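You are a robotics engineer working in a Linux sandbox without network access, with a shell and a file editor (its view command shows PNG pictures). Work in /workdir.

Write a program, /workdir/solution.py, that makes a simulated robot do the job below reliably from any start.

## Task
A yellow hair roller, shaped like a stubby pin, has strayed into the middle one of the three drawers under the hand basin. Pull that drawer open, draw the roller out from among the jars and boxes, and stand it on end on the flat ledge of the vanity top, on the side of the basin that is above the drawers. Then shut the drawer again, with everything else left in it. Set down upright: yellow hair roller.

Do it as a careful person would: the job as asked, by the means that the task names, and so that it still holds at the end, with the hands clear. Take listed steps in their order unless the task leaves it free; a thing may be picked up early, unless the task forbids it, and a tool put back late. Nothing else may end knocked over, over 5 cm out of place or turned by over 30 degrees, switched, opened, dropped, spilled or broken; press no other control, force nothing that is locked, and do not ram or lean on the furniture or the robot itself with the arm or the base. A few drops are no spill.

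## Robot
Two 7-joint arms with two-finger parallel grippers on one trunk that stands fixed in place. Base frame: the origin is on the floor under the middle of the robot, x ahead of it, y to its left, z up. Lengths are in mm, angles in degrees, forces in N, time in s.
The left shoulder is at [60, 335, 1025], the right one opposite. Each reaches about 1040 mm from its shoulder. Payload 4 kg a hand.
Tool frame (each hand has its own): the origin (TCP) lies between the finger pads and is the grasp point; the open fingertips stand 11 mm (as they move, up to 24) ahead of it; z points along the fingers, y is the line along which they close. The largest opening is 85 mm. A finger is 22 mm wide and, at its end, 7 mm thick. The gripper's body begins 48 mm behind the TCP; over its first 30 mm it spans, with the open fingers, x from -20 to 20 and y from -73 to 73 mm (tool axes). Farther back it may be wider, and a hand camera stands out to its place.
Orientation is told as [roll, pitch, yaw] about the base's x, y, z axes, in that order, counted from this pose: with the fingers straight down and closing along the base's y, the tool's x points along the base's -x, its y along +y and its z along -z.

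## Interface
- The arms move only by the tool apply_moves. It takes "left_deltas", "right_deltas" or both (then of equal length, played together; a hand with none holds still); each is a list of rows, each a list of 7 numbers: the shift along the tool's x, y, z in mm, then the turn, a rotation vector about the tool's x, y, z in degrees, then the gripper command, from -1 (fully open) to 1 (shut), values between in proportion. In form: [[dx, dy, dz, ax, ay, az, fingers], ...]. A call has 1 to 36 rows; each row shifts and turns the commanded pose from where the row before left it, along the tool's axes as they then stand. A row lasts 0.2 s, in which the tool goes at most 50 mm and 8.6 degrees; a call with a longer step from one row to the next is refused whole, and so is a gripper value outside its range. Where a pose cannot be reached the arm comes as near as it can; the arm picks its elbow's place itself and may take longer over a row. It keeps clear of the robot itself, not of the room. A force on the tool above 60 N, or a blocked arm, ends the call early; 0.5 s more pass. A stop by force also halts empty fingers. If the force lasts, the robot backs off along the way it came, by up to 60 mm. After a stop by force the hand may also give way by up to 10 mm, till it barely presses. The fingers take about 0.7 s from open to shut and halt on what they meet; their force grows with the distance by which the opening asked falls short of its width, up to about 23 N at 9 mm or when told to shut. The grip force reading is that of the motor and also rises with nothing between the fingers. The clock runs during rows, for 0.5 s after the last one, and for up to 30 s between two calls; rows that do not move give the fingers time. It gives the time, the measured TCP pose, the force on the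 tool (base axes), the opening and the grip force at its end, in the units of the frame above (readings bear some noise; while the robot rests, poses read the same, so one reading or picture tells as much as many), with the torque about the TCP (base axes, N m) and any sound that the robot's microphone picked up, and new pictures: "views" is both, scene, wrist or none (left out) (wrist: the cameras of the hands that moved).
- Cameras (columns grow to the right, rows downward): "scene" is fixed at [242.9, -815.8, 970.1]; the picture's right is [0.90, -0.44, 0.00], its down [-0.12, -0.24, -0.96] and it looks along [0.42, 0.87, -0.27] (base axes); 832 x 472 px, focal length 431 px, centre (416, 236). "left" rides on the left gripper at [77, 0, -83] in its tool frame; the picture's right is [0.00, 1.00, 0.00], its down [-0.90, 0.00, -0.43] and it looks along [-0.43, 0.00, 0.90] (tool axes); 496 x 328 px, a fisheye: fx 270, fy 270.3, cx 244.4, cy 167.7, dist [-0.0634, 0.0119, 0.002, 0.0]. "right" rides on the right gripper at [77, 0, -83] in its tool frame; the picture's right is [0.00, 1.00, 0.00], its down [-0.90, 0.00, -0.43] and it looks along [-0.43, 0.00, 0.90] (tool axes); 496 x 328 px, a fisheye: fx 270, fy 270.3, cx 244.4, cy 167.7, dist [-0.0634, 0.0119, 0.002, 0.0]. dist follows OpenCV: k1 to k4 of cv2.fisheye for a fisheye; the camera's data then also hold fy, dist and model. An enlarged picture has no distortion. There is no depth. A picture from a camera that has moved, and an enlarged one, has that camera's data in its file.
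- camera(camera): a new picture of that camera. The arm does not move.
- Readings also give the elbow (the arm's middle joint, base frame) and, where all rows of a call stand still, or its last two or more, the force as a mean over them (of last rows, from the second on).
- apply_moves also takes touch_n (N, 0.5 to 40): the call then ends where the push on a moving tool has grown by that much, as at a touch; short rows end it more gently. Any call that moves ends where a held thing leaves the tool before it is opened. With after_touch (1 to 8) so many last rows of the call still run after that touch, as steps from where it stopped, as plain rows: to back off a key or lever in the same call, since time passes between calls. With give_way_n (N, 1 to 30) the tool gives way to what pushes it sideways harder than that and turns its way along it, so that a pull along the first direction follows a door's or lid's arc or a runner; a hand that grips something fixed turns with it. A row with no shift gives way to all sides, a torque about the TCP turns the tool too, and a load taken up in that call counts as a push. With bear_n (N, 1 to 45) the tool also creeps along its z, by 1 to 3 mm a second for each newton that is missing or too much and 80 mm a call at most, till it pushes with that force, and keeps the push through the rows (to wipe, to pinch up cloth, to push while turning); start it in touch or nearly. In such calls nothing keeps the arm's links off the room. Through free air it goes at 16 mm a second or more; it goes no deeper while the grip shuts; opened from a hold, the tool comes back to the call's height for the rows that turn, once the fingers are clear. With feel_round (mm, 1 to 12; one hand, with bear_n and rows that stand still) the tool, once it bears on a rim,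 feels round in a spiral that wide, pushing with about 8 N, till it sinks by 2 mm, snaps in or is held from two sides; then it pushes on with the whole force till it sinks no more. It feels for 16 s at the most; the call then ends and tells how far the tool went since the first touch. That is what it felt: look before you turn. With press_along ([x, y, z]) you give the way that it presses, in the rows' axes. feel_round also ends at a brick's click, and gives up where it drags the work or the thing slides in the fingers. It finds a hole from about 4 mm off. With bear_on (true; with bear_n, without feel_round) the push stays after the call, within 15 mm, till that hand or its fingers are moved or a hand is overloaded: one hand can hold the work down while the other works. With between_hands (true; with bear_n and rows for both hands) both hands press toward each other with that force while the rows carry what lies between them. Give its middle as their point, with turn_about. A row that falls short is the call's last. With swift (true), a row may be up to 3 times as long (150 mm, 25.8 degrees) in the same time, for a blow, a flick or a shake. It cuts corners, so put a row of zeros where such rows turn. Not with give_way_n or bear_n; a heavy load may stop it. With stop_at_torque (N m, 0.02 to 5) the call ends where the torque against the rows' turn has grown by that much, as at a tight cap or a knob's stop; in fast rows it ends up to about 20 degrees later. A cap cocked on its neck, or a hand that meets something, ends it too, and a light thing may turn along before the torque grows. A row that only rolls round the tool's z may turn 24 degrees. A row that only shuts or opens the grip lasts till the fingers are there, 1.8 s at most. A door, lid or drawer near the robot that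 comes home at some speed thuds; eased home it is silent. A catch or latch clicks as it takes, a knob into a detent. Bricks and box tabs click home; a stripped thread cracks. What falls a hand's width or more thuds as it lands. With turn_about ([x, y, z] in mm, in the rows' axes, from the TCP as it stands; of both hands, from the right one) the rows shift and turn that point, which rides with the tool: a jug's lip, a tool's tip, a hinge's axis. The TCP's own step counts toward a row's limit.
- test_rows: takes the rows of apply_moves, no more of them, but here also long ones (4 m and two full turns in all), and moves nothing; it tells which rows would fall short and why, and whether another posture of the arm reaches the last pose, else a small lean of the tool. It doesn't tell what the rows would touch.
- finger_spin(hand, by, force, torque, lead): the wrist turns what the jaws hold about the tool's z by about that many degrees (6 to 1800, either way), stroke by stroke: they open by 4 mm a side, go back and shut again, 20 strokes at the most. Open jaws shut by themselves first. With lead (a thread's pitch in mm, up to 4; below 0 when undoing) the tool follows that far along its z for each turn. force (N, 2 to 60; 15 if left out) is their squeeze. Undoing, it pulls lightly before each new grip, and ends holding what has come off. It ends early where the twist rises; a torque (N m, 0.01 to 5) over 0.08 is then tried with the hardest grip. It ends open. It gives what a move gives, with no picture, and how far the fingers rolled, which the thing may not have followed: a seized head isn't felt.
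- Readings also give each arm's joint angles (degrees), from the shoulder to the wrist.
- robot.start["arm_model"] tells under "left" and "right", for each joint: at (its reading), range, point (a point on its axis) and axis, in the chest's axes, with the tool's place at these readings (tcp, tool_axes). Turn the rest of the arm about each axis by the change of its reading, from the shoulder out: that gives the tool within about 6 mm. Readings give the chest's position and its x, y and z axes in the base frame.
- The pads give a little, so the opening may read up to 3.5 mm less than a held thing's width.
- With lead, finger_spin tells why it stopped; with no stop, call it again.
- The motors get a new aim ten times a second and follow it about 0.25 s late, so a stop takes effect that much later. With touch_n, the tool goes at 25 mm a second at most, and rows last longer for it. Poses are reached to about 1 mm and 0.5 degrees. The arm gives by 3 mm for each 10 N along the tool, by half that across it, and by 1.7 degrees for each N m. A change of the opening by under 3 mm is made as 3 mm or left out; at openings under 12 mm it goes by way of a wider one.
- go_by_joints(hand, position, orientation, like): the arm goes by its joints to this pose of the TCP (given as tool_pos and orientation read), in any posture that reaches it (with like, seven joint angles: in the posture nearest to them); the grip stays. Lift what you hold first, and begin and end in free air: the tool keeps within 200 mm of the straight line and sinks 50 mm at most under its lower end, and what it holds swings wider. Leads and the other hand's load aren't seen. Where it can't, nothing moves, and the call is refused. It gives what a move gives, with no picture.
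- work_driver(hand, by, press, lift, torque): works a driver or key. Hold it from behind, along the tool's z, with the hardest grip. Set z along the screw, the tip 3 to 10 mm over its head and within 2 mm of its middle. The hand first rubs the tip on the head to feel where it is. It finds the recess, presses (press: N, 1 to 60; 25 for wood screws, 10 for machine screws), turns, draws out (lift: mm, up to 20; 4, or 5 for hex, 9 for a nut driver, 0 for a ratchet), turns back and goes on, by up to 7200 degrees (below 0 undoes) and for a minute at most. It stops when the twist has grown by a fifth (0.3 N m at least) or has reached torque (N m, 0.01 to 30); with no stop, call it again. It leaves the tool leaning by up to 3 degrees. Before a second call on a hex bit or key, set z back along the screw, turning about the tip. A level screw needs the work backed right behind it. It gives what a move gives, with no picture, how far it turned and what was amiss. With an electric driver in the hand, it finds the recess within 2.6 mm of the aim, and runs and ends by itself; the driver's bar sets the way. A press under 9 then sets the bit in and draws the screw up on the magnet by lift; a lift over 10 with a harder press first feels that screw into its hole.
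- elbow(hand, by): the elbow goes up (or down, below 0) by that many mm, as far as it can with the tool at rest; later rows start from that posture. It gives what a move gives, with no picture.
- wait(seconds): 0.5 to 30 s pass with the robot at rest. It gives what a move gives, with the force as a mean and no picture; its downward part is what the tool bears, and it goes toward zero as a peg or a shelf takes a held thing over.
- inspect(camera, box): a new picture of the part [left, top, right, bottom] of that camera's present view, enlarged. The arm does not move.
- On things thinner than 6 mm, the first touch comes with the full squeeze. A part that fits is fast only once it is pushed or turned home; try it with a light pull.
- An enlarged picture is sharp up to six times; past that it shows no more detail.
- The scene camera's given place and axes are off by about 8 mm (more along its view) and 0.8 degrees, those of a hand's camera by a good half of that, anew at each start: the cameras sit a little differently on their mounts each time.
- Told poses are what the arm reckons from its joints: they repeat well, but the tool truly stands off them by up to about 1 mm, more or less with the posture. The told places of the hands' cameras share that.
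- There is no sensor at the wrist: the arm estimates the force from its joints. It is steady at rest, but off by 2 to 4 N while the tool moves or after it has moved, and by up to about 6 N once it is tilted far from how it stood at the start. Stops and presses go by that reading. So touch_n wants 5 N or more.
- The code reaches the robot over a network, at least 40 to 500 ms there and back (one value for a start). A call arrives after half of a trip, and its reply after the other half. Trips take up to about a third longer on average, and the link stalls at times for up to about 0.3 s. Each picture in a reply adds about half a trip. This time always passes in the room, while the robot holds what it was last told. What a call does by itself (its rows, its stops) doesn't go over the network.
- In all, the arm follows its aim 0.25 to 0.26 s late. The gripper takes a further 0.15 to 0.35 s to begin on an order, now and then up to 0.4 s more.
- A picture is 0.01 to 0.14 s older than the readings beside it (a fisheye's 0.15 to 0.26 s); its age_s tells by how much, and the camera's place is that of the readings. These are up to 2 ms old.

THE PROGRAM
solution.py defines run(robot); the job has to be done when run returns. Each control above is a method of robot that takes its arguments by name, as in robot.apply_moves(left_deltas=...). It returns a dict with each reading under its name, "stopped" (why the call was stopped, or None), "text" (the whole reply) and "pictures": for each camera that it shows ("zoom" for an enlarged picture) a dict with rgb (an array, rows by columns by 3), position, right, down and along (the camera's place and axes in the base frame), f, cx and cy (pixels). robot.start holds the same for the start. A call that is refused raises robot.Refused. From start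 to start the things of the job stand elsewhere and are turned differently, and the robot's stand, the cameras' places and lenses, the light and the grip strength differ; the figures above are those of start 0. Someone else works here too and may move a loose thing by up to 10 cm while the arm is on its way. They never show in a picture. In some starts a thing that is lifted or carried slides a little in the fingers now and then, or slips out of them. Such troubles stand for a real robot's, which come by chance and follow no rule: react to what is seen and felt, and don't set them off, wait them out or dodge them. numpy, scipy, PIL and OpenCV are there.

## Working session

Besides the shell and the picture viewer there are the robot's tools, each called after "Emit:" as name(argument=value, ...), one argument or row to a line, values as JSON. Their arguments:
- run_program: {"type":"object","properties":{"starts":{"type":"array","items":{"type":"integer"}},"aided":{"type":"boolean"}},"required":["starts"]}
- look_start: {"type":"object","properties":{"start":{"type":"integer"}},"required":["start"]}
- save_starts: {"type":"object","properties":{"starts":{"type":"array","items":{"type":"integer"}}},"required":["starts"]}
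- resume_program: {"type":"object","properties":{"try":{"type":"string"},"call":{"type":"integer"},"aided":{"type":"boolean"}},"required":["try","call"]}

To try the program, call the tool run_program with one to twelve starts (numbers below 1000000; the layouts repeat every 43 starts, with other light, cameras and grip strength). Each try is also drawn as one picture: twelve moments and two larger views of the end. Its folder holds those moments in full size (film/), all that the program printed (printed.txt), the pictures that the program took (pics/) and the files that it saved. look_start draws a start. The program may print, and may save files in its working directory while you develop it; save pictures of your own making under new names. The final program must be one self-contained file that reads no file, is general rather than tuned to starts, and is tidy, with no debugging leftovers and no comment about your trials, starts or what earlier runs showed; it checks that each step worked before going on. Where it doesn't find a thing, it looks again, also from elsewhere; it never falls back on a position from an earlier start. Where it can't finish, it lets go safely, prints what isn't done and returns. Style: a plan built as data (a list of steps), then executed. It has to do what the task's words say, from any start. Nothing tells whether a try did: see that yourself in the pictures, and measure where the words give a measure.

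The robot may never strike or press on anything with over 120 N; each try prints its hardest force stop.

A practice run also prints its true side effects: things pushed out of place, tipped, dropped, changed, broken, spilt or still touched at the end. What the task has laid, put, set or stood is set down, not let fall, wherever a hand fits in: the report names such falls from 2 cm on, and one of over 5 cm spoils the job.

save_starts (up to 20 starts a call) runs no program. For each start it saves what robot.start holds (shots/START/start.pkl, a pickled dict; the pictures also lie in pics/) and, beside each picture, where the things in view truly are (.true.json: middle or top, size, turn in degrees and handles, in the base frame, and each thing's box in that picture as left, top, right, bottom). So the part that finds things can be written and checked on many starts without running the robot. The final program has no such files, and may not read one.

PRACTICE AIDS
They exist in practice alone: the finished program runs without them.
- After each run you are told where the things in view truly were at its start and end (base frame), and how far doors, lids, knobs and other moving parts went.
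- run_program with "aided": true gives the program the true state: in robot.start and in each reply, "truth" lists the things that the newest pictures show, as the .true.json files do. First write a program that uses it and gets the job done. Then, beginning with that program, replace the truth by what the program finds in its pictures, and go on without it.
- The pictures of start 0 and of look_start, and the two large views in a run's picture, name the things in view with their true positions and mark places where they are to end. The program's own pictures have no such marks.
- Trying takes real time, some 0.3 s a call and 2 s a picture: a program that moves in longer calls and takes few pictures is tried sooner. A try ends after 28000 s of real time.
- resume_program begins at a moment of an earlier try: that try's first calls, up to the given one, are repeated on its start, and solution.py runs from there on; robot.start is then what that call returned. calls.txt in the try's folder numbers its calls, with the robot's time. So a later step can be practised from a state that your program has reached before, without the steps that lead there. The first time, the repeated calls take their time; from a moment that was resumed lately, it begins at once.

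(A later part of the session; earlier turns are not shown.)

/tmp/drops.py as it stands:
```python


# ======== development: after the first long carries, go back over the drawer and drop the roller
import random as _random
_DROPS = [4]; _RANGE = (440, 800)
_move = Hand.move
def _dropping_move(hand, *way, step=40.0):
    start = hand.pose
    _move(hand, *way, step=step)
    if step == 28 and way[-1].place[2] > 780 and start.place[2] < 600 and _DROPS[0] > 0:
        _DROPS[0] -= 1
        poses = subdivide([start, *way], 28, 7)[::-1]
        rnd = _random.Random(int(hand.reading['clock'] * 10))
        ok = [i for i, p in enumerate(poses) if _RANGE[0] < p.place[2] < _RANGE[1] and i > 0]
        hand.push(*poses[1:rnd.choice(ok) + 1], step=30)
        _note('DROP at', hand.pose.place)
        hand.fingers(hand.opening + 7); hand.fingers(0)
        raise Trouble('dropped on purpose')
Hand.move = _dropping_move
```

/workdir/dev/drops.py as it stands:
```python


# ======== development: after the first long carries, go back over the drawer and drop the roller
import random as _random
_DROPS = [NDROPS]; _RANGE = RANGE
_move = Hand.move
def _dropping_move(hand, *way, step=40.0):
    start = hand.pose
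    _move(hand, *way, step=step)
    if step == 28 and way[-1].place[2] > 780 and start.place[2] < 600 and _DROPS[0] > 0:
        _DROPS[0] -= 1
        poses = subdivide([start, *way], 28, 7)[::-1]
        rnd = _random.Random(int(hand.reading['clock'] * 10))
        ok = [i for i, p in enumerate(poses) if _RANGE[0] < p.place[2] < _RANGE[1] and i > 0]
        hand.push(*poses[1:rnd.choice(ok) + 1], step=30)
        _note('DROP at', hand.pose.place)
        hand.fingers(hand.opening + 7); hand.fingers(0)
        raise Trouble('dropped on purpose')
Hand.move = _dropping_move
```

```bash
cd /workdir; ls; ls dev runs 2>/dev/null; wc -l src/*; cat build.sh builddrop.sh
```

```text
build.sh
builddrop.sh
dev
pics
runs
shots
solution.py
src
src_v2
src_v3
start0
dev:
brief.sh
common.py
cur.py
data.py
drops.py
e1.py
e10.py
e2.py
e3.py
e4.py
e5.py
e6.py
e7.py
e8.py
e9.py
exp1.py
fmap.py
follow.py
geo.py
harness.py
js.py
kin.py
lib.py
mont.py
out.png
shim.py
sub.py
t1.py
t10.py
t11.py
t2.py
t3.py
t4.py
t5.py
t6.py
t7.py
t8.py
t9.py
test_k3.py
test_knob.py
test_lying.py
test_map.py
test_roller.py
test_see2.py
test_shape.py
test_yellow.py

runs:
003_start0
004_start0
004_start1
004_start2
004_start3
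005_start0
006_start10
006_start11
006_start12
006_start13
006_start4
006_start5
006_start6
006_start7
006_start8
006_start9
007_start0
007_start1
008_start0
008_start1
009_start10
009_start11
009_start12
009_start13
009_start2
009_start3
009_start4
009_start5
009_start6
009_start7
009_start8
009_start9
010_start4
011_start5
012_start11
013_start13
014_start2
015_start2
016_start2
017_start11
017_start13
017_start3
017_start5
017_start6
018_start11
018_start14
018_start15
018_start16
018_start17
018_start18
018_start19
018_start20
018_start21
018_start22
018_start23
018_start6
019_start19
020_start19
021_start14
021_start16
021_start19
021_start22
022_start0
022_start1
022_start2
022_start3
023_start11
023_start15
023_start17
023_start6
   69 src/a_head.py
  116 src/b_room.py
  261 src/c_see.py
  210 src/d_plan.py
  107 src/e_hand.py
  388 src/f_steps.py
 1151 total
#!/bin/bash
cd /workdir; cat src/*.py "$@" > solution.py; python3 -c "import ast;ast.parse(open('solution.py').read())"; wc -l solution.py
#!/bin/bash
cd /workdir; sed "s/\[NDROPS\]/[$1]/; s/= RANGE/= ($2, $3)/" dev/drops.py > /tmp/drops.py; ./build.sh dev/shim.py /tmp/drops.py
```

```bash
cd /workdir; cat src/a_head* src/b_room* src/c_see*
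```

```text
"""Take the yellow hair roller out of the vanity's middle drawer and stand it on the ledge.

The left hand does the work, guided by its own camera; the right hand keeps out of its way.
Lengths are in mm, angles in degrees, places in the robot's base frame.
"""
import functools
import itertools
from collections import namedtuple

import cv2
import numpy as np
from scipy.ndimage import map_coordinates
from scipy.optimize import least_squares, minimize
from scipy.spatial.transform import Rotation

X, Y, UP = np.eye(3)

# The left arm: its shoulder, the way from TCP to wrist, and how far the wrist gets from the shoulder.
SHOULDER, HAND_LENGTH, ARM_LENGTH = np.array([60.0, 335.0, 1025.0]), 309.5, 732.0
FOREARM_RADIUS, FOREARM_MARGIN = 46.0, 18.0
OPEN = 85.0

# The roller: a spool with a hollow in its upper end.
ROLLER_RADIUS, ROLLER_HALF, WAIST_RADIUS, FLANGE = 13.8, 28.5, 11.3, 4.7

# The vanity's knobs, and its measures from the middle drawer's knob.
KNOB_RADIUS, KNOB_HEIGHT, KNOB_SPACING = 16.0, 371.0, 209.0
TRAVEL, DRAWER_FLOOR, TOP = 288.0, -81.0, 409.0
LEDGE = np.array([[55.0, -175.0, TOP - 4], [400.0, -82.0, TOP + 4]])
LEDGE_SPOT, FRONT_LEDGE_SPOT = np.array([[105.0, -128.0, TOP], [72.0, -125.0, TOP]])
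DRAWER_SPOT = np.array([140.0, -98.0, DRAWER_FLOOR])

Pose = namedtuple("Pose", "place axes")
Roller = namedtuple("Roller", "centre axis")  # the axis points to the hollow end


class Trouble(Exception):
    """A step did not work."""


def unit(v):
    v = np.asarray(v, float)
    return v / np.maximum(np.linalg.norm(v, axis=-1, keepdims=True), 1e-9)


def turn(axis, degrees):
    return Rotation.from_rotvec(np.multiply.outer(np.radians(degrees), unit(axis))).as_matrix()


def tool_axes(roll, pitch, yaw):
    """The tool's axes, as columns, for an orientation as the robot tells it."""
    return Rotation.from_euler("xyz", [roll, pitch, yaw], degrees=True).as_matrix() @ np.diag([-1.0, 1.0, -1.0])


def angle_between(a, b):
    return np.degrees(np.arccos(np.clip(np.sum(unit(a) * unit(b), axis=-1), -1, 1)))


def across_axis(axis):
    """Two directions at right angles to the axis; the first one is level."""
    x, y, z = axis
    level = unit([-y, x, 0] if abs(z) < 0.999 else [0, z, -y])
    return np.array([level, level @ [[0, z, -y], [-z, 0, x], [y, -x, 0]]])


def grid(*values):
    return np.array(list(itertools.product(*values)), float)


# ---------------------------------------------------------------- the hand and the room

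def linkage(opening):
    """The y and z of a finger's tip and of its joints, from the pad back to the palm."""
    angle = np.arccos((opening / 2 - 5.7) / 57.5) - np.radians(49.9)
    sin, cos = np.sin(angle), np.cos(angle)
    follower = np.array([opening / 2 + 7.5, 37 * sin + 44 * cos - 77.5])
    driver = [30.6 + 31.5 * cos + 4.1 * sin, 31.5 * sin - 4.1 * cos - 83.5]
    return np.array([follower + [-7.5, 44.5], follower, follower + [18, -6.5], driver, [30.6, -83.5]])


def balls(points, radius):
    return np.c_[points, np.full(len(points), radius)]


def block(low, high, spacing, radius=0.0):
    """Balls that fill a box."""
    spans = [(a + radius, b - radius) for a, b in zip(low, high)]
    return balls(grid(*(np.linspace(a, b, int(np.ceil((b - a) / spacing)) + 1) for a, b in spans)), radius)


@functools.lru_cache
def hand_shape(opening, closed=None):
    """The hand as balls in tool axes, with the room that the fingertips need as they shut."""
    joints = linkage(opening)
    side, tip = joints[0, 0], linkage(closed or opening)[0, 1]
    links = np.vstack([np.linspace(a, b, 4) for a, b in zip(joints[1:], joints[2:])])
    finger = np.vstack([block([-11, side, tip - 40], [11, side + 7, tip], 7.5, 3.5),
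                        balls(grid([-11, 11], [side, side + 7], [tip]), 0.0),
                        *(balls(np.c_[np.full(len(links), x), links], 9.0) for x in (-7, 7))])
    return np.vstack([finger, finger * [1, -1, 1, 1],
                      block([-20, -36, -90], [20, 36, -48], 30, 10.0),
                      balls(np.linspace(-105 * UP, -255 * UP, 7), 40.0),
                      balls(np.linspace(-275 * UP, -335 * UP, 3), 52.0),
                      block([-56, -15, -120], [-32, 15, -83], 25, 4.0),
                      block([40, -15, -125], [100, 15, -86], 25, 4.0),
                      block([35, -52, -175], [78, 52, -137], 32, 6.0)])


class Arm:
    """The arm's chain of joints, for foreseeing where the forearm will be."""

    def __init__(self, model, chest):
        self.angles = np.array(model["at"])
        self.points = np.vstack([model["point"], model["tcp"]]) + chest
        self.axes = np.vstack([unit(model["axis"]), model["tool_axes"]])

    def posed(self, angles):
        """The places of the joints and of the TCP; the axes of the joints and of the tool."""
        points, axes = self.points.copy(), self.axes.copy()
        for i, angle in enumerate(angles - self.angles):
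            spin = turn(axes[i], angle).T
            points[i:], axes[i:] = points[i] + (points[i:] - points[i]) @ spin, axes[i:] @ spin
        return points, axes

    def forearm_along(self, angles, poses):
        """Points from elbow to wrist at each of the poses, if the joints turn as little as they can."""
        forearms = []
        for pose in poses:
            points, axes = self.posed(angles)
            effects = np.c_[np.cross(axes[:7], points[7] - points[:7]) / 1000, axes[:7]]
            error = np.r_[(pose.place - points[7]) / 1000, Rotation.from_matrix(pose.axes @ axes[7:]).as_rotvec()]
            angles = angles + np.degrees(effects @ np.linalg.solve(effects.T @ effects + 1e-4 * np.eye(6), error))
            forearms.append(np.linspace(points[3], points[5], 9))
        return np.array(forearms)


def box_distance(points, low, high):
    x, y, z = (np.maximum(low[i] - points[..., i], points[..., i] - high[i]) for i in range(3))
    outside = np.sqrt(np.maximum(x, 0) ** 2 + np.maximum(y, 0) ** 2 + np.maximum(z, 0) ** 2)
    return outside + np.minimum(np.maximum(np.maximum(x, y), z), 0)


class Room:
    """The vanity with its middle drawer pulled out, as boxes."""

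    CABINET = [[10, -207, -371], [455, 560, TOP]]
    BASIN, BASIN_RADII = np.array([210.0, 160.0, TOP]), np.array([152.0, 207.0, 122.0])
    FITTINGS = [[[-10, -16, 193], [23, 16, 225]],  # the top drawer's knob
                [[305, 135, TOP], [455, 205, 525]],  # the tap
                [[430, -207, TOP], [500, 560, 1400]]]  # the back wall
    DRAWER = [[[-10, -16, -16], [23, 16, 16]], [[23, -172, -110], [48, 172, 101]],
              [[23, -168, -110], [400, -152, 61]], [[23, 152, -110], [400, 168, 61]]]
    ROBOT_STAND = np.array([[-200, -500, 640], [185, 500, 757]])

    def __init__(self, knob):
        self.knob, self.open_knob = knob, knob - TRAVEL * X
        self.floor = knob[2] + DRAWER_FLOOR
        self.boxes = [*(knob + np.array(self.FITTINGS)), *(self.open_knob + np.array(self.DRAWER)), self.ROBOT_STAND]
        self.contents = []

    def distance(self, points):
        """How far the points are from anything solid but the drawer's floor."""
        local = points - self.knob
        basin = (1 - np.linalg.norm((local - self.BASIN) / self.BASIN_RADII, axis=-1)) * self.BASIN_RADII.min()
        nearest = np.maximum(box_distance(local, *self.CABINET), basin)
        for low, high in self.boxes + self.contents:
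            nearest = np.minimum(nearest, box_distance(points, low, high))
        return nearest

    def clearance(self, places, axes, shape):
        """The room round the shape at each of the tool's poses. The floor's height is well known, so less will do there."""
        points = places[:, None] + shape[:, :3] @ np.swapaxes(axes, 1, 2)
        clear = 4 * (points[..., 2] - shape[:, 3] - self.floor).min(axis=1)
        above = clear > -20
        if above.any():
            clear[above] = np.minimum(clear[above], (self.distance(points[above]) - shape[:, 3]).min(axis=1))
        return clear

    def support_under(self, point):
        """The height of the flat face under the point."""
        boxes = self.boxes + self.contents + [self.knob + np.array(self.CABINET)]
        return max((high[2] for low, high in boxes if high[2] < point[2]
                    and np.all(low[:2] < point[:2]) and np.all(point[:2] < high[:2])), default=self.floor)


# ---------------------------------------------------------------- seeing

class View:
    """A picture with its camera."""

    def __init__(self, picture, correction=0.0):
        self.rgb = cv2.GaussianBlur(picture["rgb"].astype(np.float32), (0, 0), 0.7)
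        self.position = np.asarray(picture["position"], float) + correction
        self.axes = np.array([picture[k] for k in ("right", "down", "along")], float)
        self.focal = np.array([picture["f"], picture.get("fy", picture["f"])])
        self.centre = np.array([picture["cx"], picture["cy"]]) - 0.5
        self.dist = picture["dist"] if picture.get("model") == "fisheye" else None

    def _stretch(self, angle):
        return 1 + sum(k * angle ** (2 * i + 2) for i, k in enumerate(self.dist))

    def project(self, points):
        local = (np.asarray(points, float) - self.position) @ self.axes.T
        side, ahead = local[..., :2], local[..., 2:]
        if self.dist is None:
            return self.centre + self.focal * side / np.maximum(ahead, 1e-6)
        angle = np.minimum(np.arctan2(np.linalg.norm(side, axis=-1, keepdims=True), ahead), 1.6)
        return self.centre + self.focal * unit(side) * angle * self._stretch(angle)

    def rays(self, pixels):
        side = (np.asarray(pixels, float) - self.centre) / self.focal
        size = np.linalg.norm(side, axis=-1, keepdims=True)
        angle = np.arctan(size)
        if self.dist is not None:
            for _ in range(8):
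                angle = size / self._stretch(angle)
        return np.concatenate([unit(side) * np.sin(angle), np.cos(angle)], axis=-1) @ self.axes

    def sample(self, channel, points):
        """The channel's values where the points appear; nan outside the picture."""
        pixels = self.project(points)
        return map_coordinates(channel, [pixels[..., 1], pixels[..., 0]], order=1, cval=np.nan)

    def log_grey(self):
        return np.log(self.rgb.mean(axis=2) + 8)

    def warmth(self):
        red, green, blue = np.moveaxis(self.rgb, 2, 0)
        return ((red + green) / 2 - blue) / ((red + green + blue) / 3 + 25)

    def yellowness(self):
        red, green, blue = np.moveaxis(self.rgb, 2, 0)
        return (np.minimum(red, green) - blue - np.abs(red - 1.15 * green) / 2) / (np.maximum(red, green) + 15)

    def has_hue(self, low, high):
        hue, saturation, _ = np.moveaxis(cv2.cvtColor(self.rgb / 255, cv2.COLOR_RGB2HSV), 2, 0)
        return ((low < hue) & (hue < high) & (saturation > 0.3)).astype(np.float32)


def climb(score, tries, step):
    """The best of the tries, refined, with its score."""
    first = tries[np.argmax(score(tries))]
    simplex = np.vstack([first, first + step * np.eye(len(first))])
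    best = minimize(lambda p: -score(p[None])[0], first, method="Nelder-Mead",
                    options=dict(initial_simplex=simplex, xatol=0.05, fatol=1e-5))
    return best.x, -best.fun


def camera_offset(view, tcp, axes, opening):
    """How far the hand camera sits from its told place (tool axes), by the edges of the open pads."""
    along = np.linspace(0.1, 0.9, 12)[:, None]
    tip = linkage(opening)[0, 1]
    edges, outward = [], []
    for y in (-opening / 2, opening / 2):
        corner = np.array([-11.0, y, tip])
        edges += [corner + along * 22 * X, corner - along * 34 * UP]
        outward += [np.tile(UP, (12, 1)), np.tile(-X, (12, 1))]
    edges, outward = np.vstack(edges), np.vstack(outward) * 1.5
    grey = view.log_grey()

    def score(offsets):
        light, dark = (view.sample(grey, tcp + (edges + s * outward - offsets[:, None]) @ axes.T) for s in (1, -1))
        return np.nan_to_num(np.tanh(light - dark)).mean(axis=1)

    steps = np.arange(-15, 15.1, 1.5)
    offset, contrast = climb(score, grid(steps, steps, steps), 1.0)
    return offset if contrast > 0.15 else None


def knob_contrast(view, warmth, places, height, inner, outer):
    """How much warmer in colour a knob's head at each place would be than the drawer front round it."""
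    centres = np.c_[places, np.full(len(places), height)]
    ring = turn(X, np.arange(0, 360, 15)) @ Y
    head, front = (view.sample(warmth, centres[:, None] + radius * ring) for radius in (inner, outer))
    return np.nan_to_num(np.clip(head - front, -0.12, 0.12)).mean(axis=1)


def find_knob_column(view):
    """The middle one of three knobs that stand one above the other, or None."""
    warmth = view.warmth()

    def score(places):
        each = [knob_contrast(view, warmth, places, KNOB_HEIGHT + i * KNOB_SPACING, 7, 30) for i in (-1, 0, 1)]
        return np.mean(each, axis=0) + np.min(each, axis=0)

    place, contrast = climb(score, grid(np.arange(520, 950, 6), np.arange(-300, 450, 5)), 3.0)
    return np.r_[place, KNOB_HEIGHT] if contrast > 0.06 else None


def find_knob(view, guess, within):
    """The middle of the knob's head, by its outline, at most so far in x from the guess; or None."""
    warmth = view.warmth()

    def score(places):
        return np.mean([knob_contrast(view, warmth, places, KNOB_HEIGHT, KNOB_RADIUS - gap, KNOB_RADIUS + gap)
                        for gap in (1.0, 2.5)], axis=0)

    place, contrast = climb(score, guess[:2] + grid(np.arange(-within, within, 2), np.arange(-24, 25, 2)), 1.5)
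    return np.r_[place, KNOB_HEIGHT] if contrast > 0.025 else None


def find_contents(views, room):
    """Boxes round the teal cartons and the blue-lidded jars, whose tops most views show at the same place."""
    xs, ys = np.arange(48, 312, 3), np.arange(-150, 151, 3)
    boxes = []
    for hues, height in (((150, 198), 40), ((202, 240), 71)):
        tops = room.open_knob + grid(xs, ys, [DRAWER_FLOOR + height])
        shown = np.array([view.sample(view.has_hue(*hues), tops) for view in views])
        seen = np.nansum(shown, axis=0) > 0.55 * np.isfinite(shown).sum(axis=0)
        mask = cv2.morphologyEx(seen.reshape(len(xs), -1).astype(np.uint8), cv2.MORPH_CLOSE, np.ones((3, 3), np.uint8))
        count, labels = cv2.connectedComponents(mask)
        patches = [tops[labels.ravel() == label] for label in range(1, count)]
        boxes += [np.array([p.min(axis=0) - [4, 4, height], p.max(axis=0) + [4, 4, 0]]) for p in patches if len(p) > 40]
    return boxes


# ---------------------------------------------------------------- seeing the roller

Sighting = namedtuple("Sighting", "view rays")  # rays through the roller's outline
GOOD_FIT, FAIR_FIT = 0.4, 0.55


def yellow_patch(view, zone):
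    """The outline, in pixels, of the largest yellow patch that may lie in the zone (a box); or None."""
    mask = cv2.morphologyEx((view.yellowness() > 0.28).astype(np.uint8), cv2.MORPH_CLOSE, np.ones((3, 3), np.uint8))
    patches = cv2.findContours(mask, cv2.RETR_EXTERNAL, cv2.CHAIN_APPROX_NONE)[0]
    for patch in sorted(patches, key=cv2.contourArea, reverse=True):
        pixels = patch[:, 0].astype(float)
        sight_line = view.position + np.arange(40, 900, 5)[:, None] * view.rays(pixels.mean(axis=0))
        if cv2.contourArea(patch) > 30 and box_distance(sight_line, *zone).min() < 0:
            return pixels
    return None


def ring_distance(along, across, half, radius):
    along, across = np.abs(along) - half, across - radius
    return np.hypot(np.maximum(along, 0), np.maximum(across, 0)) + np.minimum(np.maximum(along, across), 0)


def outline_misses(roller, origin, rays):
    """By how much each ray passes the spool (above 0) or cuts into it (below 0)."""
    depths = (rays @ (roller.centre - origin))[:, None] + np.arange(-34, 34.1, 1.0)
    points = origin - roller.centre + depths[..., None] * rays[:, None]
    along = points @ roller.axis
    across = np.sqrt(np.maximum(np.sum(points ** 2, axis=-1) - along ** 2, 0))
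    waist = ring_distance(along, across, ROLLER_HALF, WAIST_RADIUS)
    flanges = ring_distance(np.abs(along) - ROLLER_HALF + FLANGE / 2, across, FLANGE / 2, ROLLER_RADIUS)
    return np.minimum(waist, flanges).min(axis=1)


def fit_roller(sightings, guess, shifts, turns=(), stiffness=0.0):
    """The guess, shifted and its axis swung along the given directions till it fits the outlines; and the misfit."""
    shifts, turns = np.reshape(shifts, (-1, 3)), np.reshape(turns, (-1, 3))
    # Each camera may stand a little off its told place, at a price.
    prices = np.repeat([stiffness, 3 * stiffness, 0.7], [len(shifts), len(turns), 3 * len(sightings)])

    def unpack(values):
        shift, swing, slack = np.split(values, [len(shifts), len(shifts) + len(turns)])
        return Roller(guess.centre + shift @ shifts, unit(guess.axis + swing @ turns / ROLLER_HALF)), slack.reshape(-1, 3)

    def residuals(values):
        roller, slacks = unpack(values)
        misses = np.concatenate([outline_misses(roller, view.position + slack, rays)
                                 for (view, rays), slack in zip(sightings, slacks)])
        # Where something hides a part of the roller, the outline cuts in: that counts for little.
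        return np.r_[np.where(misses < 0, 0.8 * np.tanh(misses / 0.8), misses), prices * values]

    def slopes(values):
        return np.transpose([residuals(values + step) for step in 0.2 * np.eye(len(values))] - residuals(values)) / 0.2

    fit = least_squares(residuals, np.zeros(len(prices)), slopes, loss="soft_l1", x_scale=3.0, max_nfev=25)
    return unpack(fit.x)[0], np.sqrt(np.mean(fit.fun ** 2))


def freedoms(roller):
    """The directions in which a roller that stands, lies or leans can shift, and those in which its axis can swing."""
    if abs(roller.axis[2]) > 0.9999:
        return [X, Y], []
    if abs(roller.axis[2]) < 0.0001:
        return [X, Y], across_axis(roller.axis)[:1]
    return np.eye(3), across_axis(roller.axis)


def locate_roller(room, sightings):
    """The roller's pose from its outlines in two or more views, and the misfit."""
    normals = [np.eye(3) - np.outer(d, d) for d in (unit(rays.mean(axis=0)) for _, rays in sightings)]
    centre = np.linalg.solve(sum(normals), sum(n @ view.position for n, (view, _) in zip(normals, sightings)))
    axes = [UP, *(turn(UP, np.arange(0, 180, 20)) @ X), *(turn(UP, np.arange(0, 360, 30)) @ unit(X + UP))]
    guesses = sorted((Roller(centre, axis) for axis in axes),
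                     key=lambda g: sum(np.abs(outline_misses(g, view.position, rays)).mean() for view, rays in sightings))
    roller, misfit = min((fit_roller(sightings, g, np.eye(3), across_axis(g.axis)) for g in guesses[:4]), key=lambda f: f[1])
    for axis, height in ((UP, ROLLER_HALF), (unit(roller.axis * [1, 1, 0]), ROLLER_RADIUS)):
        resting = Roller(np.r_[roller.centre[:2], room.support_under(roller.centre) + height], axis)
        if abs(axis @ roller.axis) > np.cos(np.radians(8)) and abs(resting.centre[2] - roller.centre[2]) < 9:
            roller, misfit = fit_roller(sightings, resting, *freedoms(resting))
    return with_hollow_ahead(roller, sightings), misfit


def clear_of_pads(sighting, pose, opening):
    """The sighting without its outline on the pads, which glow yellow beside the roller."""
    view, rays = sighting
    points = (view.position + np.arange(60, 190, 2)[:, None, None] * rays - pose.place) @ pose.axes
    points[..., 1] = np.abs(points[..., 1])
    pad = [-11, opening / 2, -60], [11, opening / 2 + 7, linkage(opening)[0, 1]]
    return Sighting(view, rays[box_distance(points, *pad).min(axis=0) > 2.5])


def locate_in_hand(sighting, pose, held):
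    """The pose of a roller that lay so in the fingers and may have slid since, and the misfit."""
    view, rays = sighting
    if len(rays) < 10:
        return None, np.inf
    x, y, z = pose.axes.T

    def slid(dx, dz, angle):
        return Roller(pose.place + pose.axes @ held.centre + dx * x + dz * z, turn(y, angle) @ pose.axes @ held.axis)

    def refined(guess):
        return fit_roller([sighting], guess, [x, z], np.cross(y, guess.axis), stiffness=0.1)

    fit = refined(slid(0, 0, 0))
    if fit[1] > GOOD_FIT:
        steps = np.arange(-36, 37, 6)
        guesses = sorted(itertools.starmap(slid, grid(steps, steps, np.arange(-60, 61, 15))),
                         key=lambda guess: np.abs(outline_misses(guess, view.position, rays)).mean())
        fit = min(fit, *map(refined, guesses[:4]), key=lambda f: f[1])
    return fit


def with_hollow_ahead(roller, sightings):
    """The roller with its axis toward the hollow end, as far as the views show an end."""
    ring = turn(roller.axis, np.arange(0, 360, 20)) @ across_axis(roller.axis)[0]
    vote = 0.0
    for sighting in sightings:
        view = sighting.view
        toward = unit(view.position - roller.centre)
        end = np.sign(toward @ roller.axis)
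        face = fit_roller([sighting], roller, across_axis(toward))[0].centre + end * ROLLER_HALF * roller.axis
        facing = end * roller.axis @ unit(view.position - face)
        if facing > 0.2 and np.mean(view.sample(view.yellowness(), face + 10 * ring) > 0.28) > 0.8:
            rim, *hollow = view.sample(view.log_grey(), face + np.multiply.outer([9.0, 6.5, 5.5, 4.5], ring))
            darker = np.nanmedian(rim - np.min(hollow, axis=0))
            vote += end * facing * (darker - 0.1)
    return Roller(roller.centre, -roller.axis) if vote < 0 else roller
```

```bash
cd /workdir; cat src/d_plan* src/e_hand*
```

```text
# ---------------------------------------------------------------- planning grips

# A way to hold the roller: how it lies in tool axes before and after the fingers shut.
Hold = namedtuple("Hold", "before after opening width cost")
# A pose of the tool, and what it is for: the hold that it takes, or the place where it leaves the roller.
Option = namedtuple("Option", "cost pose purpose")
SPINS = turn(X, np.arange(0, 360, 7.5))
REGRIP_COST = 40


def lean_and_heading(axes):
    """The tool's lean from straight down (a rotation vector) and its heading within the wrist's range."""
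    fingers = axes[..., 2]
    lean = unit(np.cross(-UP, fingers)) * np.radians(angle_between(-UP, fingers))[..., None]
    upright = Rotation.from_rotvec(-lean).as_matrix() @ axes
    return lean, (np.degrees(np.arctan2(-upright[..., 0, 1], upright[..., 1, 1])) + 45) % 360 - 45


def axis_points(roller):
    return roller.centre + np.arange(-ROLLER_HALF, ROLLER_HALF)[:, None] * roller.axis


def length_between_pads(held):
    x, _, z = axis_points(held).T
    return np.sum((np.abs(x) < 11) & (-13 < z) & (z < 23))


def side_hold(angle, depth, rise, skew, margin):
    """The pads on the roller's sides, the hand at an angle to its axis; None if they would cover too little."""
    axis = turn(Y, -angle) @ -UP
    before, after = (Roller(depth * UP - rise * a, a) for a in (unit(axis + np.tan(np.radians(skew)) * Y), axis))
    x, y, _ = np.abs(axis_points(before).T)
    opening, covered = 2 * np.ceil(ROLLER_RADIUS + margin + y[x < 17].max()), length_between_pads(after)
    cost = 0.35 * max(32 - covered, 0) + 0.3 * abs(rise) + 0.25 * (depth - 8) + 0.7 * abs(skew) + 0.5 * (10 - margin)
    return Hold(before, after, opening, 2 * ROLLER_RADIUS, cost) if covered >= 16 else None


def end_hold(depth, side, margin):
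    """The pads on the roller's ends."""
    roller = Roller(depth * UP, side * Y)
    return Hold(roller, roller, 2 * (ROLLER_HALF + margin), 2 * ROLLER_HALF, 0.4 * depth + 0.5 * (10 - margin))


@functools.lru_cache
def all_holds():
    angles, margins = [*range(-165, 180, 15), 37, 52, 68], (4, 10)
    holds = [side_hold(*p) for p in itertools.product(angles, (8, 12, 15, 19), (-6, 2, 10, 17), (-22, -11, 0, 11, 22), margins)]
    holds += [end_hold(*p) for p in itertools.product((12, 19), (-1, 1), margins)]
    return sorted(filter(None, holds), key=lambda hold: hold.cost)


def by_cost(options):
    return sorted(options, key=lambda option: option.cost)


def rated_poses(room, places, axes, shape):
    """The poses that will do, the best first: those where the hand has room and the arm is at ease."""
    stretch = np.linalg.norm(places - HAND_LENGTH * axes[..., 2] - SHOULDER, axis=1)
    able = np.flatnonzero((stretch < ARM_LENGTH) & (stretch > 300) & (axes[:, 2, 2] < 0.3))
    options = []
    for i, clear in zip(able, room.clearance(places[able], axes[able], shape)):
        if clear > 1 and (twist := abs(lean_and_heading(axes[i])[1] - 135)) < 170:
            cost = 40 * np.exp(-clear / 4) + max(stretch[i] - 680, 0) ** 2 / 200 + twist / 40 + 15 * max(axes[i, 2, 2] + 0.3, 0)
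            options.append(Option(cost, Pose(places[i], axes[i]), None))
    return by_cost(options)


def poses_for(room, held, roller, shape):
    """The tool's poses, all round the roller's axis, that bring a roller so held to that place."""
    in_tool, in_room = (np.vstack([r.axis, across_axis(r.axis)]) for r in (held, roller))
    axes = in_room.T @ SPINS @ in_tool
    return [option._replace(purpose=roller) for option in rated_poses(room, roller.centre - axes @ held.centre, axes, shape)]


def ways_to_stand(room, held, shape):
    """The options for standing the held roller on the ledge."""
    goals = [Roller(room.knob + spot + ROLLER_HALF * UP, UP) for spot in (LEDGE_SPOT, FRONT_LEDGE_SPOT)]
    return by_cost(option._replace(cost=option.cost + 4 * rank)
                   for rank, goal in enumerate(goals) for option in poses_for(room, held, goal, shape))


def ways_to_grip(room, roller):
    """The options for gripping the roller. A hold that cannot stand it up costs much more."""
    grips, best = [], np.inf
    for hold in all_holds():
        if hold.cost > best + 3:
            break
        shape = hand_shape(hold.opening, hold.width)
        poses = poses_for(room, hold.before, roller, shape)
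        if poses:
            stands = ways_to_stand(room, hold.after, shape)
            extra = hold.cost + (stands[0].cost if stands else REGRIP_COST)
            grips += [Option(cost + extra, pose, hold) for cost, pose, _ in poses]
            best = min(best, poses[0].cost + extra)
    return by_cost(grips)


def ways_to_regrip(room, held, shape, spot, tried):
    """The options for resting the held roller at the spot in a way not yet tried, rated by the grip then to be had."""
    goals = [Roller(spot + ROLLER_RADIUS * UP, axis) for axis in turn(UP, np.arange(0, 360, 30)) @ X]
    options = []
    for goal in goals + [Roller(spot + ROLLER_HALF * UP, UP)]:
        poses = poses_for(room, held, goal, shape)
        if poses and all(angle_between(goal.axis, other.axis) > 10 for other in tried):
            for grip in ways_to_grip(room, goal)[:1]:
                options += [option._replace(cost=option.cost / 2 + grip.cost) for option in poses]
    return by_cost(options)


def ways_to_press(room, points):
    """The options for setting the lowest part of the shut fingertips on one of the points, the earlier the better."""
    leans = np.arange(-42, 43, 7)
    axes = np.array([tool_axes(roll, pitch, 0) @ turn(UP, twist)
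                     for roll, pitch, twist in grid(leans, leans, range(0, 360, 30))])
    lowest = np.einsum("nij,nj->ni", axes, linkage(0)[0, 1] * UP - unit(axes[:, 2] * [11, 7, 0]) * [11, 7, 0])
    for point in points:
        options = rated_poses(room, point - lowest, axes, hand_shape(0))
        yield from varied(by_cost(Option(cost + 0.4 * angle_between(pose.axes[:, 2], -UP), pose, None)
                                  for cost, pose, _ in options))


def varied(options, shunned=()):
    """The first dozen options whose poses are unlike each other and unlike the shunned ones."""
    seen = list(shunned)
    for option in options:
        place, axes = option.pose
        if all(np.abs(axes - other.axes).max() > 0.2 or np.linalg.norm(place - other.place) > 15 for other in seen):
            seen.append(option.pose)
            yield option
        if len(seen) == len(shunned) + 12:
            return


# ---------------------------------------------------------------- planning ways

def shifted(pose, by):
    return Pose(pose.place + by, pose.axes)


def backed_off(pose, distance=70.0):
    return shifted(pose, -distance * pose.axes[:, 2])


def swung(pose, by):
    """The pose with the fingers moved by so much, and the wrist as little as may be."""
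    pivot = np.cross(pose.axes[:, 2], by) / HAND_LENGTH
    return Pose(pose.place + by, Rotation.from_rotvec(pivot).as_matrix() @ pose.axes)


def raised_to(pose, z):
    return shifted(pose, max(z - pose.place[2], 0) * UP)


def blend(a, b, share):
    """The pose that share of the way from a to b; the wrist turns within its range."""
    (lean_a, heading_a), (lean_b, heading_b) = lean_and_heading(a.axes), lean_and_heading(b.axes)
    lean = Rotation.from_rotvec(lean_a + share * (lean_b - lean_a)).as_matrix()
    return Pose(a.place + share * (b.place - a.place), lean @ tool_axes(0, 0, heading_a + share * (heading_b - heading_a)))


def swing_between(a, b):
    """No less than the angle through which the tool turns from a to b."""
    (lean_a, heading_a), (lean_b, heading_b) = lean_and_heading(a.axes), lean_and_heading(b.axes)
    return np.degrees(np.linalg.norm(lean_b - lean_a)) + abs(heading_b - heading_a)


def subdivide(way, step, swing):
    """The way as poses that lie at most a step and a swing apart."""
    poses = [way[0]]
    for a, b in zip(way, way[1:]):
        count = int(np.ceil(max(np.linalg.norm(b.place - a.place) / step, swing_between(a, b) / swing) - 1e-6))
        poses += [blend(a, b, (i + 1) / count) for i in range(count)]
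    return poses


def possible_ways(room, start, goal):
    """Ways from start to goal. Between drawer and top they rise over the drawer, so that nothing can fall to the floor."""
    front, back = sorted((start, goal), key=lambda pose: pose.place[0])
    if front.place[0] < room.knob[0] - 30 < back.place[0]:
        for rise, shares in itertools.product((65, 130), ((0, 0), (0, 0.5), (0, 1), (0.5, 0.5), (0.5, 1), (1, 1))):
            ends = raised_to(front, room.knob[2] + 150), raised_to(back, room.knob[2] + TOP + rise)
            shaft = [Pose(np.r_[(room.open_knob + DRAWER_SPOT)[:2], end.place[2]], blend(front, back, share).axes)
                     for end, share in zip(ends, shares)]
            way = [front, ends[0], *shaft, ends[1], back]
            yield way if front is start else way[::-1]
    else:
        yield [start, goal]
        for z in max(start.place[2], goal.place[2]) + np.array([0, 60, 130, 190]):
            yield [start, raised_to(start, z), raised_to(goal, z), goal]


def clearance_along(room, way, shape):
    places, axes = map(np.array, zip(*subdivide(way, 12, 3)))
    return room.clearance(places, axes, shape)


def is_clear(room, way, shape):
    return clearance_along(room, way, shape).min() > 0.5


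def clear_ways(room, start, goal, shape):
    """The ways on which the shape touches nothing, the shortest and roomiest first."""
    rated = []
    for way in possible_ways(room, start, goal):
        clear = clearance_along(room, way, shape)
        if clear.min() > min(6, clear[0] - 0.5, max(clear[-1] - 0.5, 0.5)):
            rated.append((np.sum(1 + 20 * np.exp(-np.maximum(clear, 0) / 6)), way[1:]))
    return [way for _, way in sorted(rated, key=lambda pair: pair[0])]


# ---------------------------------------------------------------- driving a hand

class Hand:
    """One arm with its gripper and camera. A move that does not end as asked raises Trouble."""

    def __init__(self, robot, side):
        self.robot, self.side, self.reading = robot, side, robot.start
        self.arm = Arm(robot.start["arm_model"][side], robot.start["chest position"])
        self.asked_opening = OPEN
        self.camera_offset = None

    @property
    def pose(self):
        return Pose(np.array(self.reading[f"{self.side}_tool_pos"], float), tool_axes(*self.reading[f"{self.side}_orientation"]))

    @property
    def opening(self):
        return float(np.clip(self.reading[f"{self.side}_width"], 0, OPEN))

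    @property
    def joints(self):
        return np.array(self.reading[f"{self.side}_joint angles"], float)

    def is_holding(self):
        return self.asked_opening == 0 and self.opening > 12

    def elbow_is_in(self):
        """Whether the elbow has swung toward the trunk, which it would meet as the hand goes down."""
        return self.joints[2] > 10

    def _rows(self, poses):
        grip = np.interp(self.asked_opening, [0, 1, OPEN], [1, 0.99, -1])
        rows = [[*a.axes.T @ (b.place - a.place), *Rotation.from_matrix(a.axes.T @ b.axes).as_rotvec(degrees=True), grip]
                for a, b in zip(poses, poses[1:])]
        return {f"{self.side}_deltas": np.array(rows).tolist()}

    def can_follow(self, way, room):
        """Whether the arm reaches along the way, with its forearm clear of the room."""
        forearms = self.arm.forearm_along(self.joints, subdivide([self.pose, *way], 12, 3))
        clear = room.distance(forearms).min(axis=1) - FOREARM_RADIUS
        if clear.min() < min(FOREARM_MARGIN, clear[0] - 3):
            return False
        poses = subdivide([self.pose, *way], 150, 30)
        return len(poses) < 2 or "fall short" not in self.robot.test_rows(**self._rows(poses[:37]))["text"]

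    def miss(self, goal):
        return np.linalg.norm(self.pose.place - goal.place)

    def push(self, *way, step, **options):
        """Go through the poses, against a load if need be. Tells whether a touch (touch_n) ended the move."""
        poses = subdivide([self.pose, *way], step, 7.0)[1:]
        for first in range(0, len(poses), 36):
            part = poses[first:first + 36]
            self.reading = self.robot.apply_moves(**self._rows([self.pose, *part]), **options)
            stopped = self.reading["stopped"]
            if stopped and "as much as was asked" in stopped:
                return True
            if stopped or self.miss(part[-1]) > 20:
                raise Trouble(stopped or "the arm fell short")
        return False

    def move(self, *way, step=40.0):
        """Go through the poses in free air, and make up for what is left at the end."""
        self.push(*way, step=step)
        if self.miss(way[-1]) > 2.5:
            self.push(way[-1], step=10)
        if self.miss(way[-1]) > 6:
            raise Trouble("the hand did not get to its goal")

    def wipe(self, goal, force):
        """Move the tool while it presses downward."""
        rows = self._rows(subdivide([self.pose, goal], 5, 7))
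        self.reading = self.robot.apply_moves(**rows, bear_n=force, press_along=(-self.pose.axes[2]).tolist())

    def go_by_joints(self, place, orientation, like):
        self.reading = self.robot.go_by_joints(hand=self.side, position=place, orientation=orientation, like=like)
        if self.reading["stopped"]:
            raise Trouble(self.reading["stopped"])

    def fingers(self, opening):
        if opening != self.asked_opening:
            self.asked_opening = opening
            self.reading = self.robot.apply_moves(**self._rows([self.pose, self.pose]))

    def _view(self, picture):
        return View(picture, 0.0 if self.camera_offset is None else self.pose.axes @ self.camera_offset)

    def look(self):
        return self._view(self.robot.camera(camera=self.side)["pictures"][self.side])

    def zoom(self, view, middle, half):
        """An enlargement of the square of pixels round the middle."""
        size = view.rgb.shape[1::-1]
        box = np.clip([middle - half, middle + half], 0, size).astype(int).ravel().tolist()
        return self._view(self.robot.inspect(camera=self.side, box=box)["pictures"]["zoom"])

    def sight_roller(self, view, zone):
        """A sharp outline of the roller, if the view shows all of it in the zone; else None."""
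        pixels = yellow_patch(view, zone)
        size = np.array(view.rgb.shape[1::-1])
        if pixels is None or pixels.min() < 2 or np.any(pixels.max(axis=0) > size - 3):
            return None
        zoom = self.zoom(view, (pixels.min(axis=0) + pixels.max(axis=0)) / 2, max(0.7 * np.ptp(pixels, axis=0).max(), 42))
        pixels = yellow_patch(zoom, zone)
        return None if pixels is None else Sighting(zoom, zoom.rays(pixels[np.linspace(0, len(pixels) - 1, 70).astype(int)]))
```

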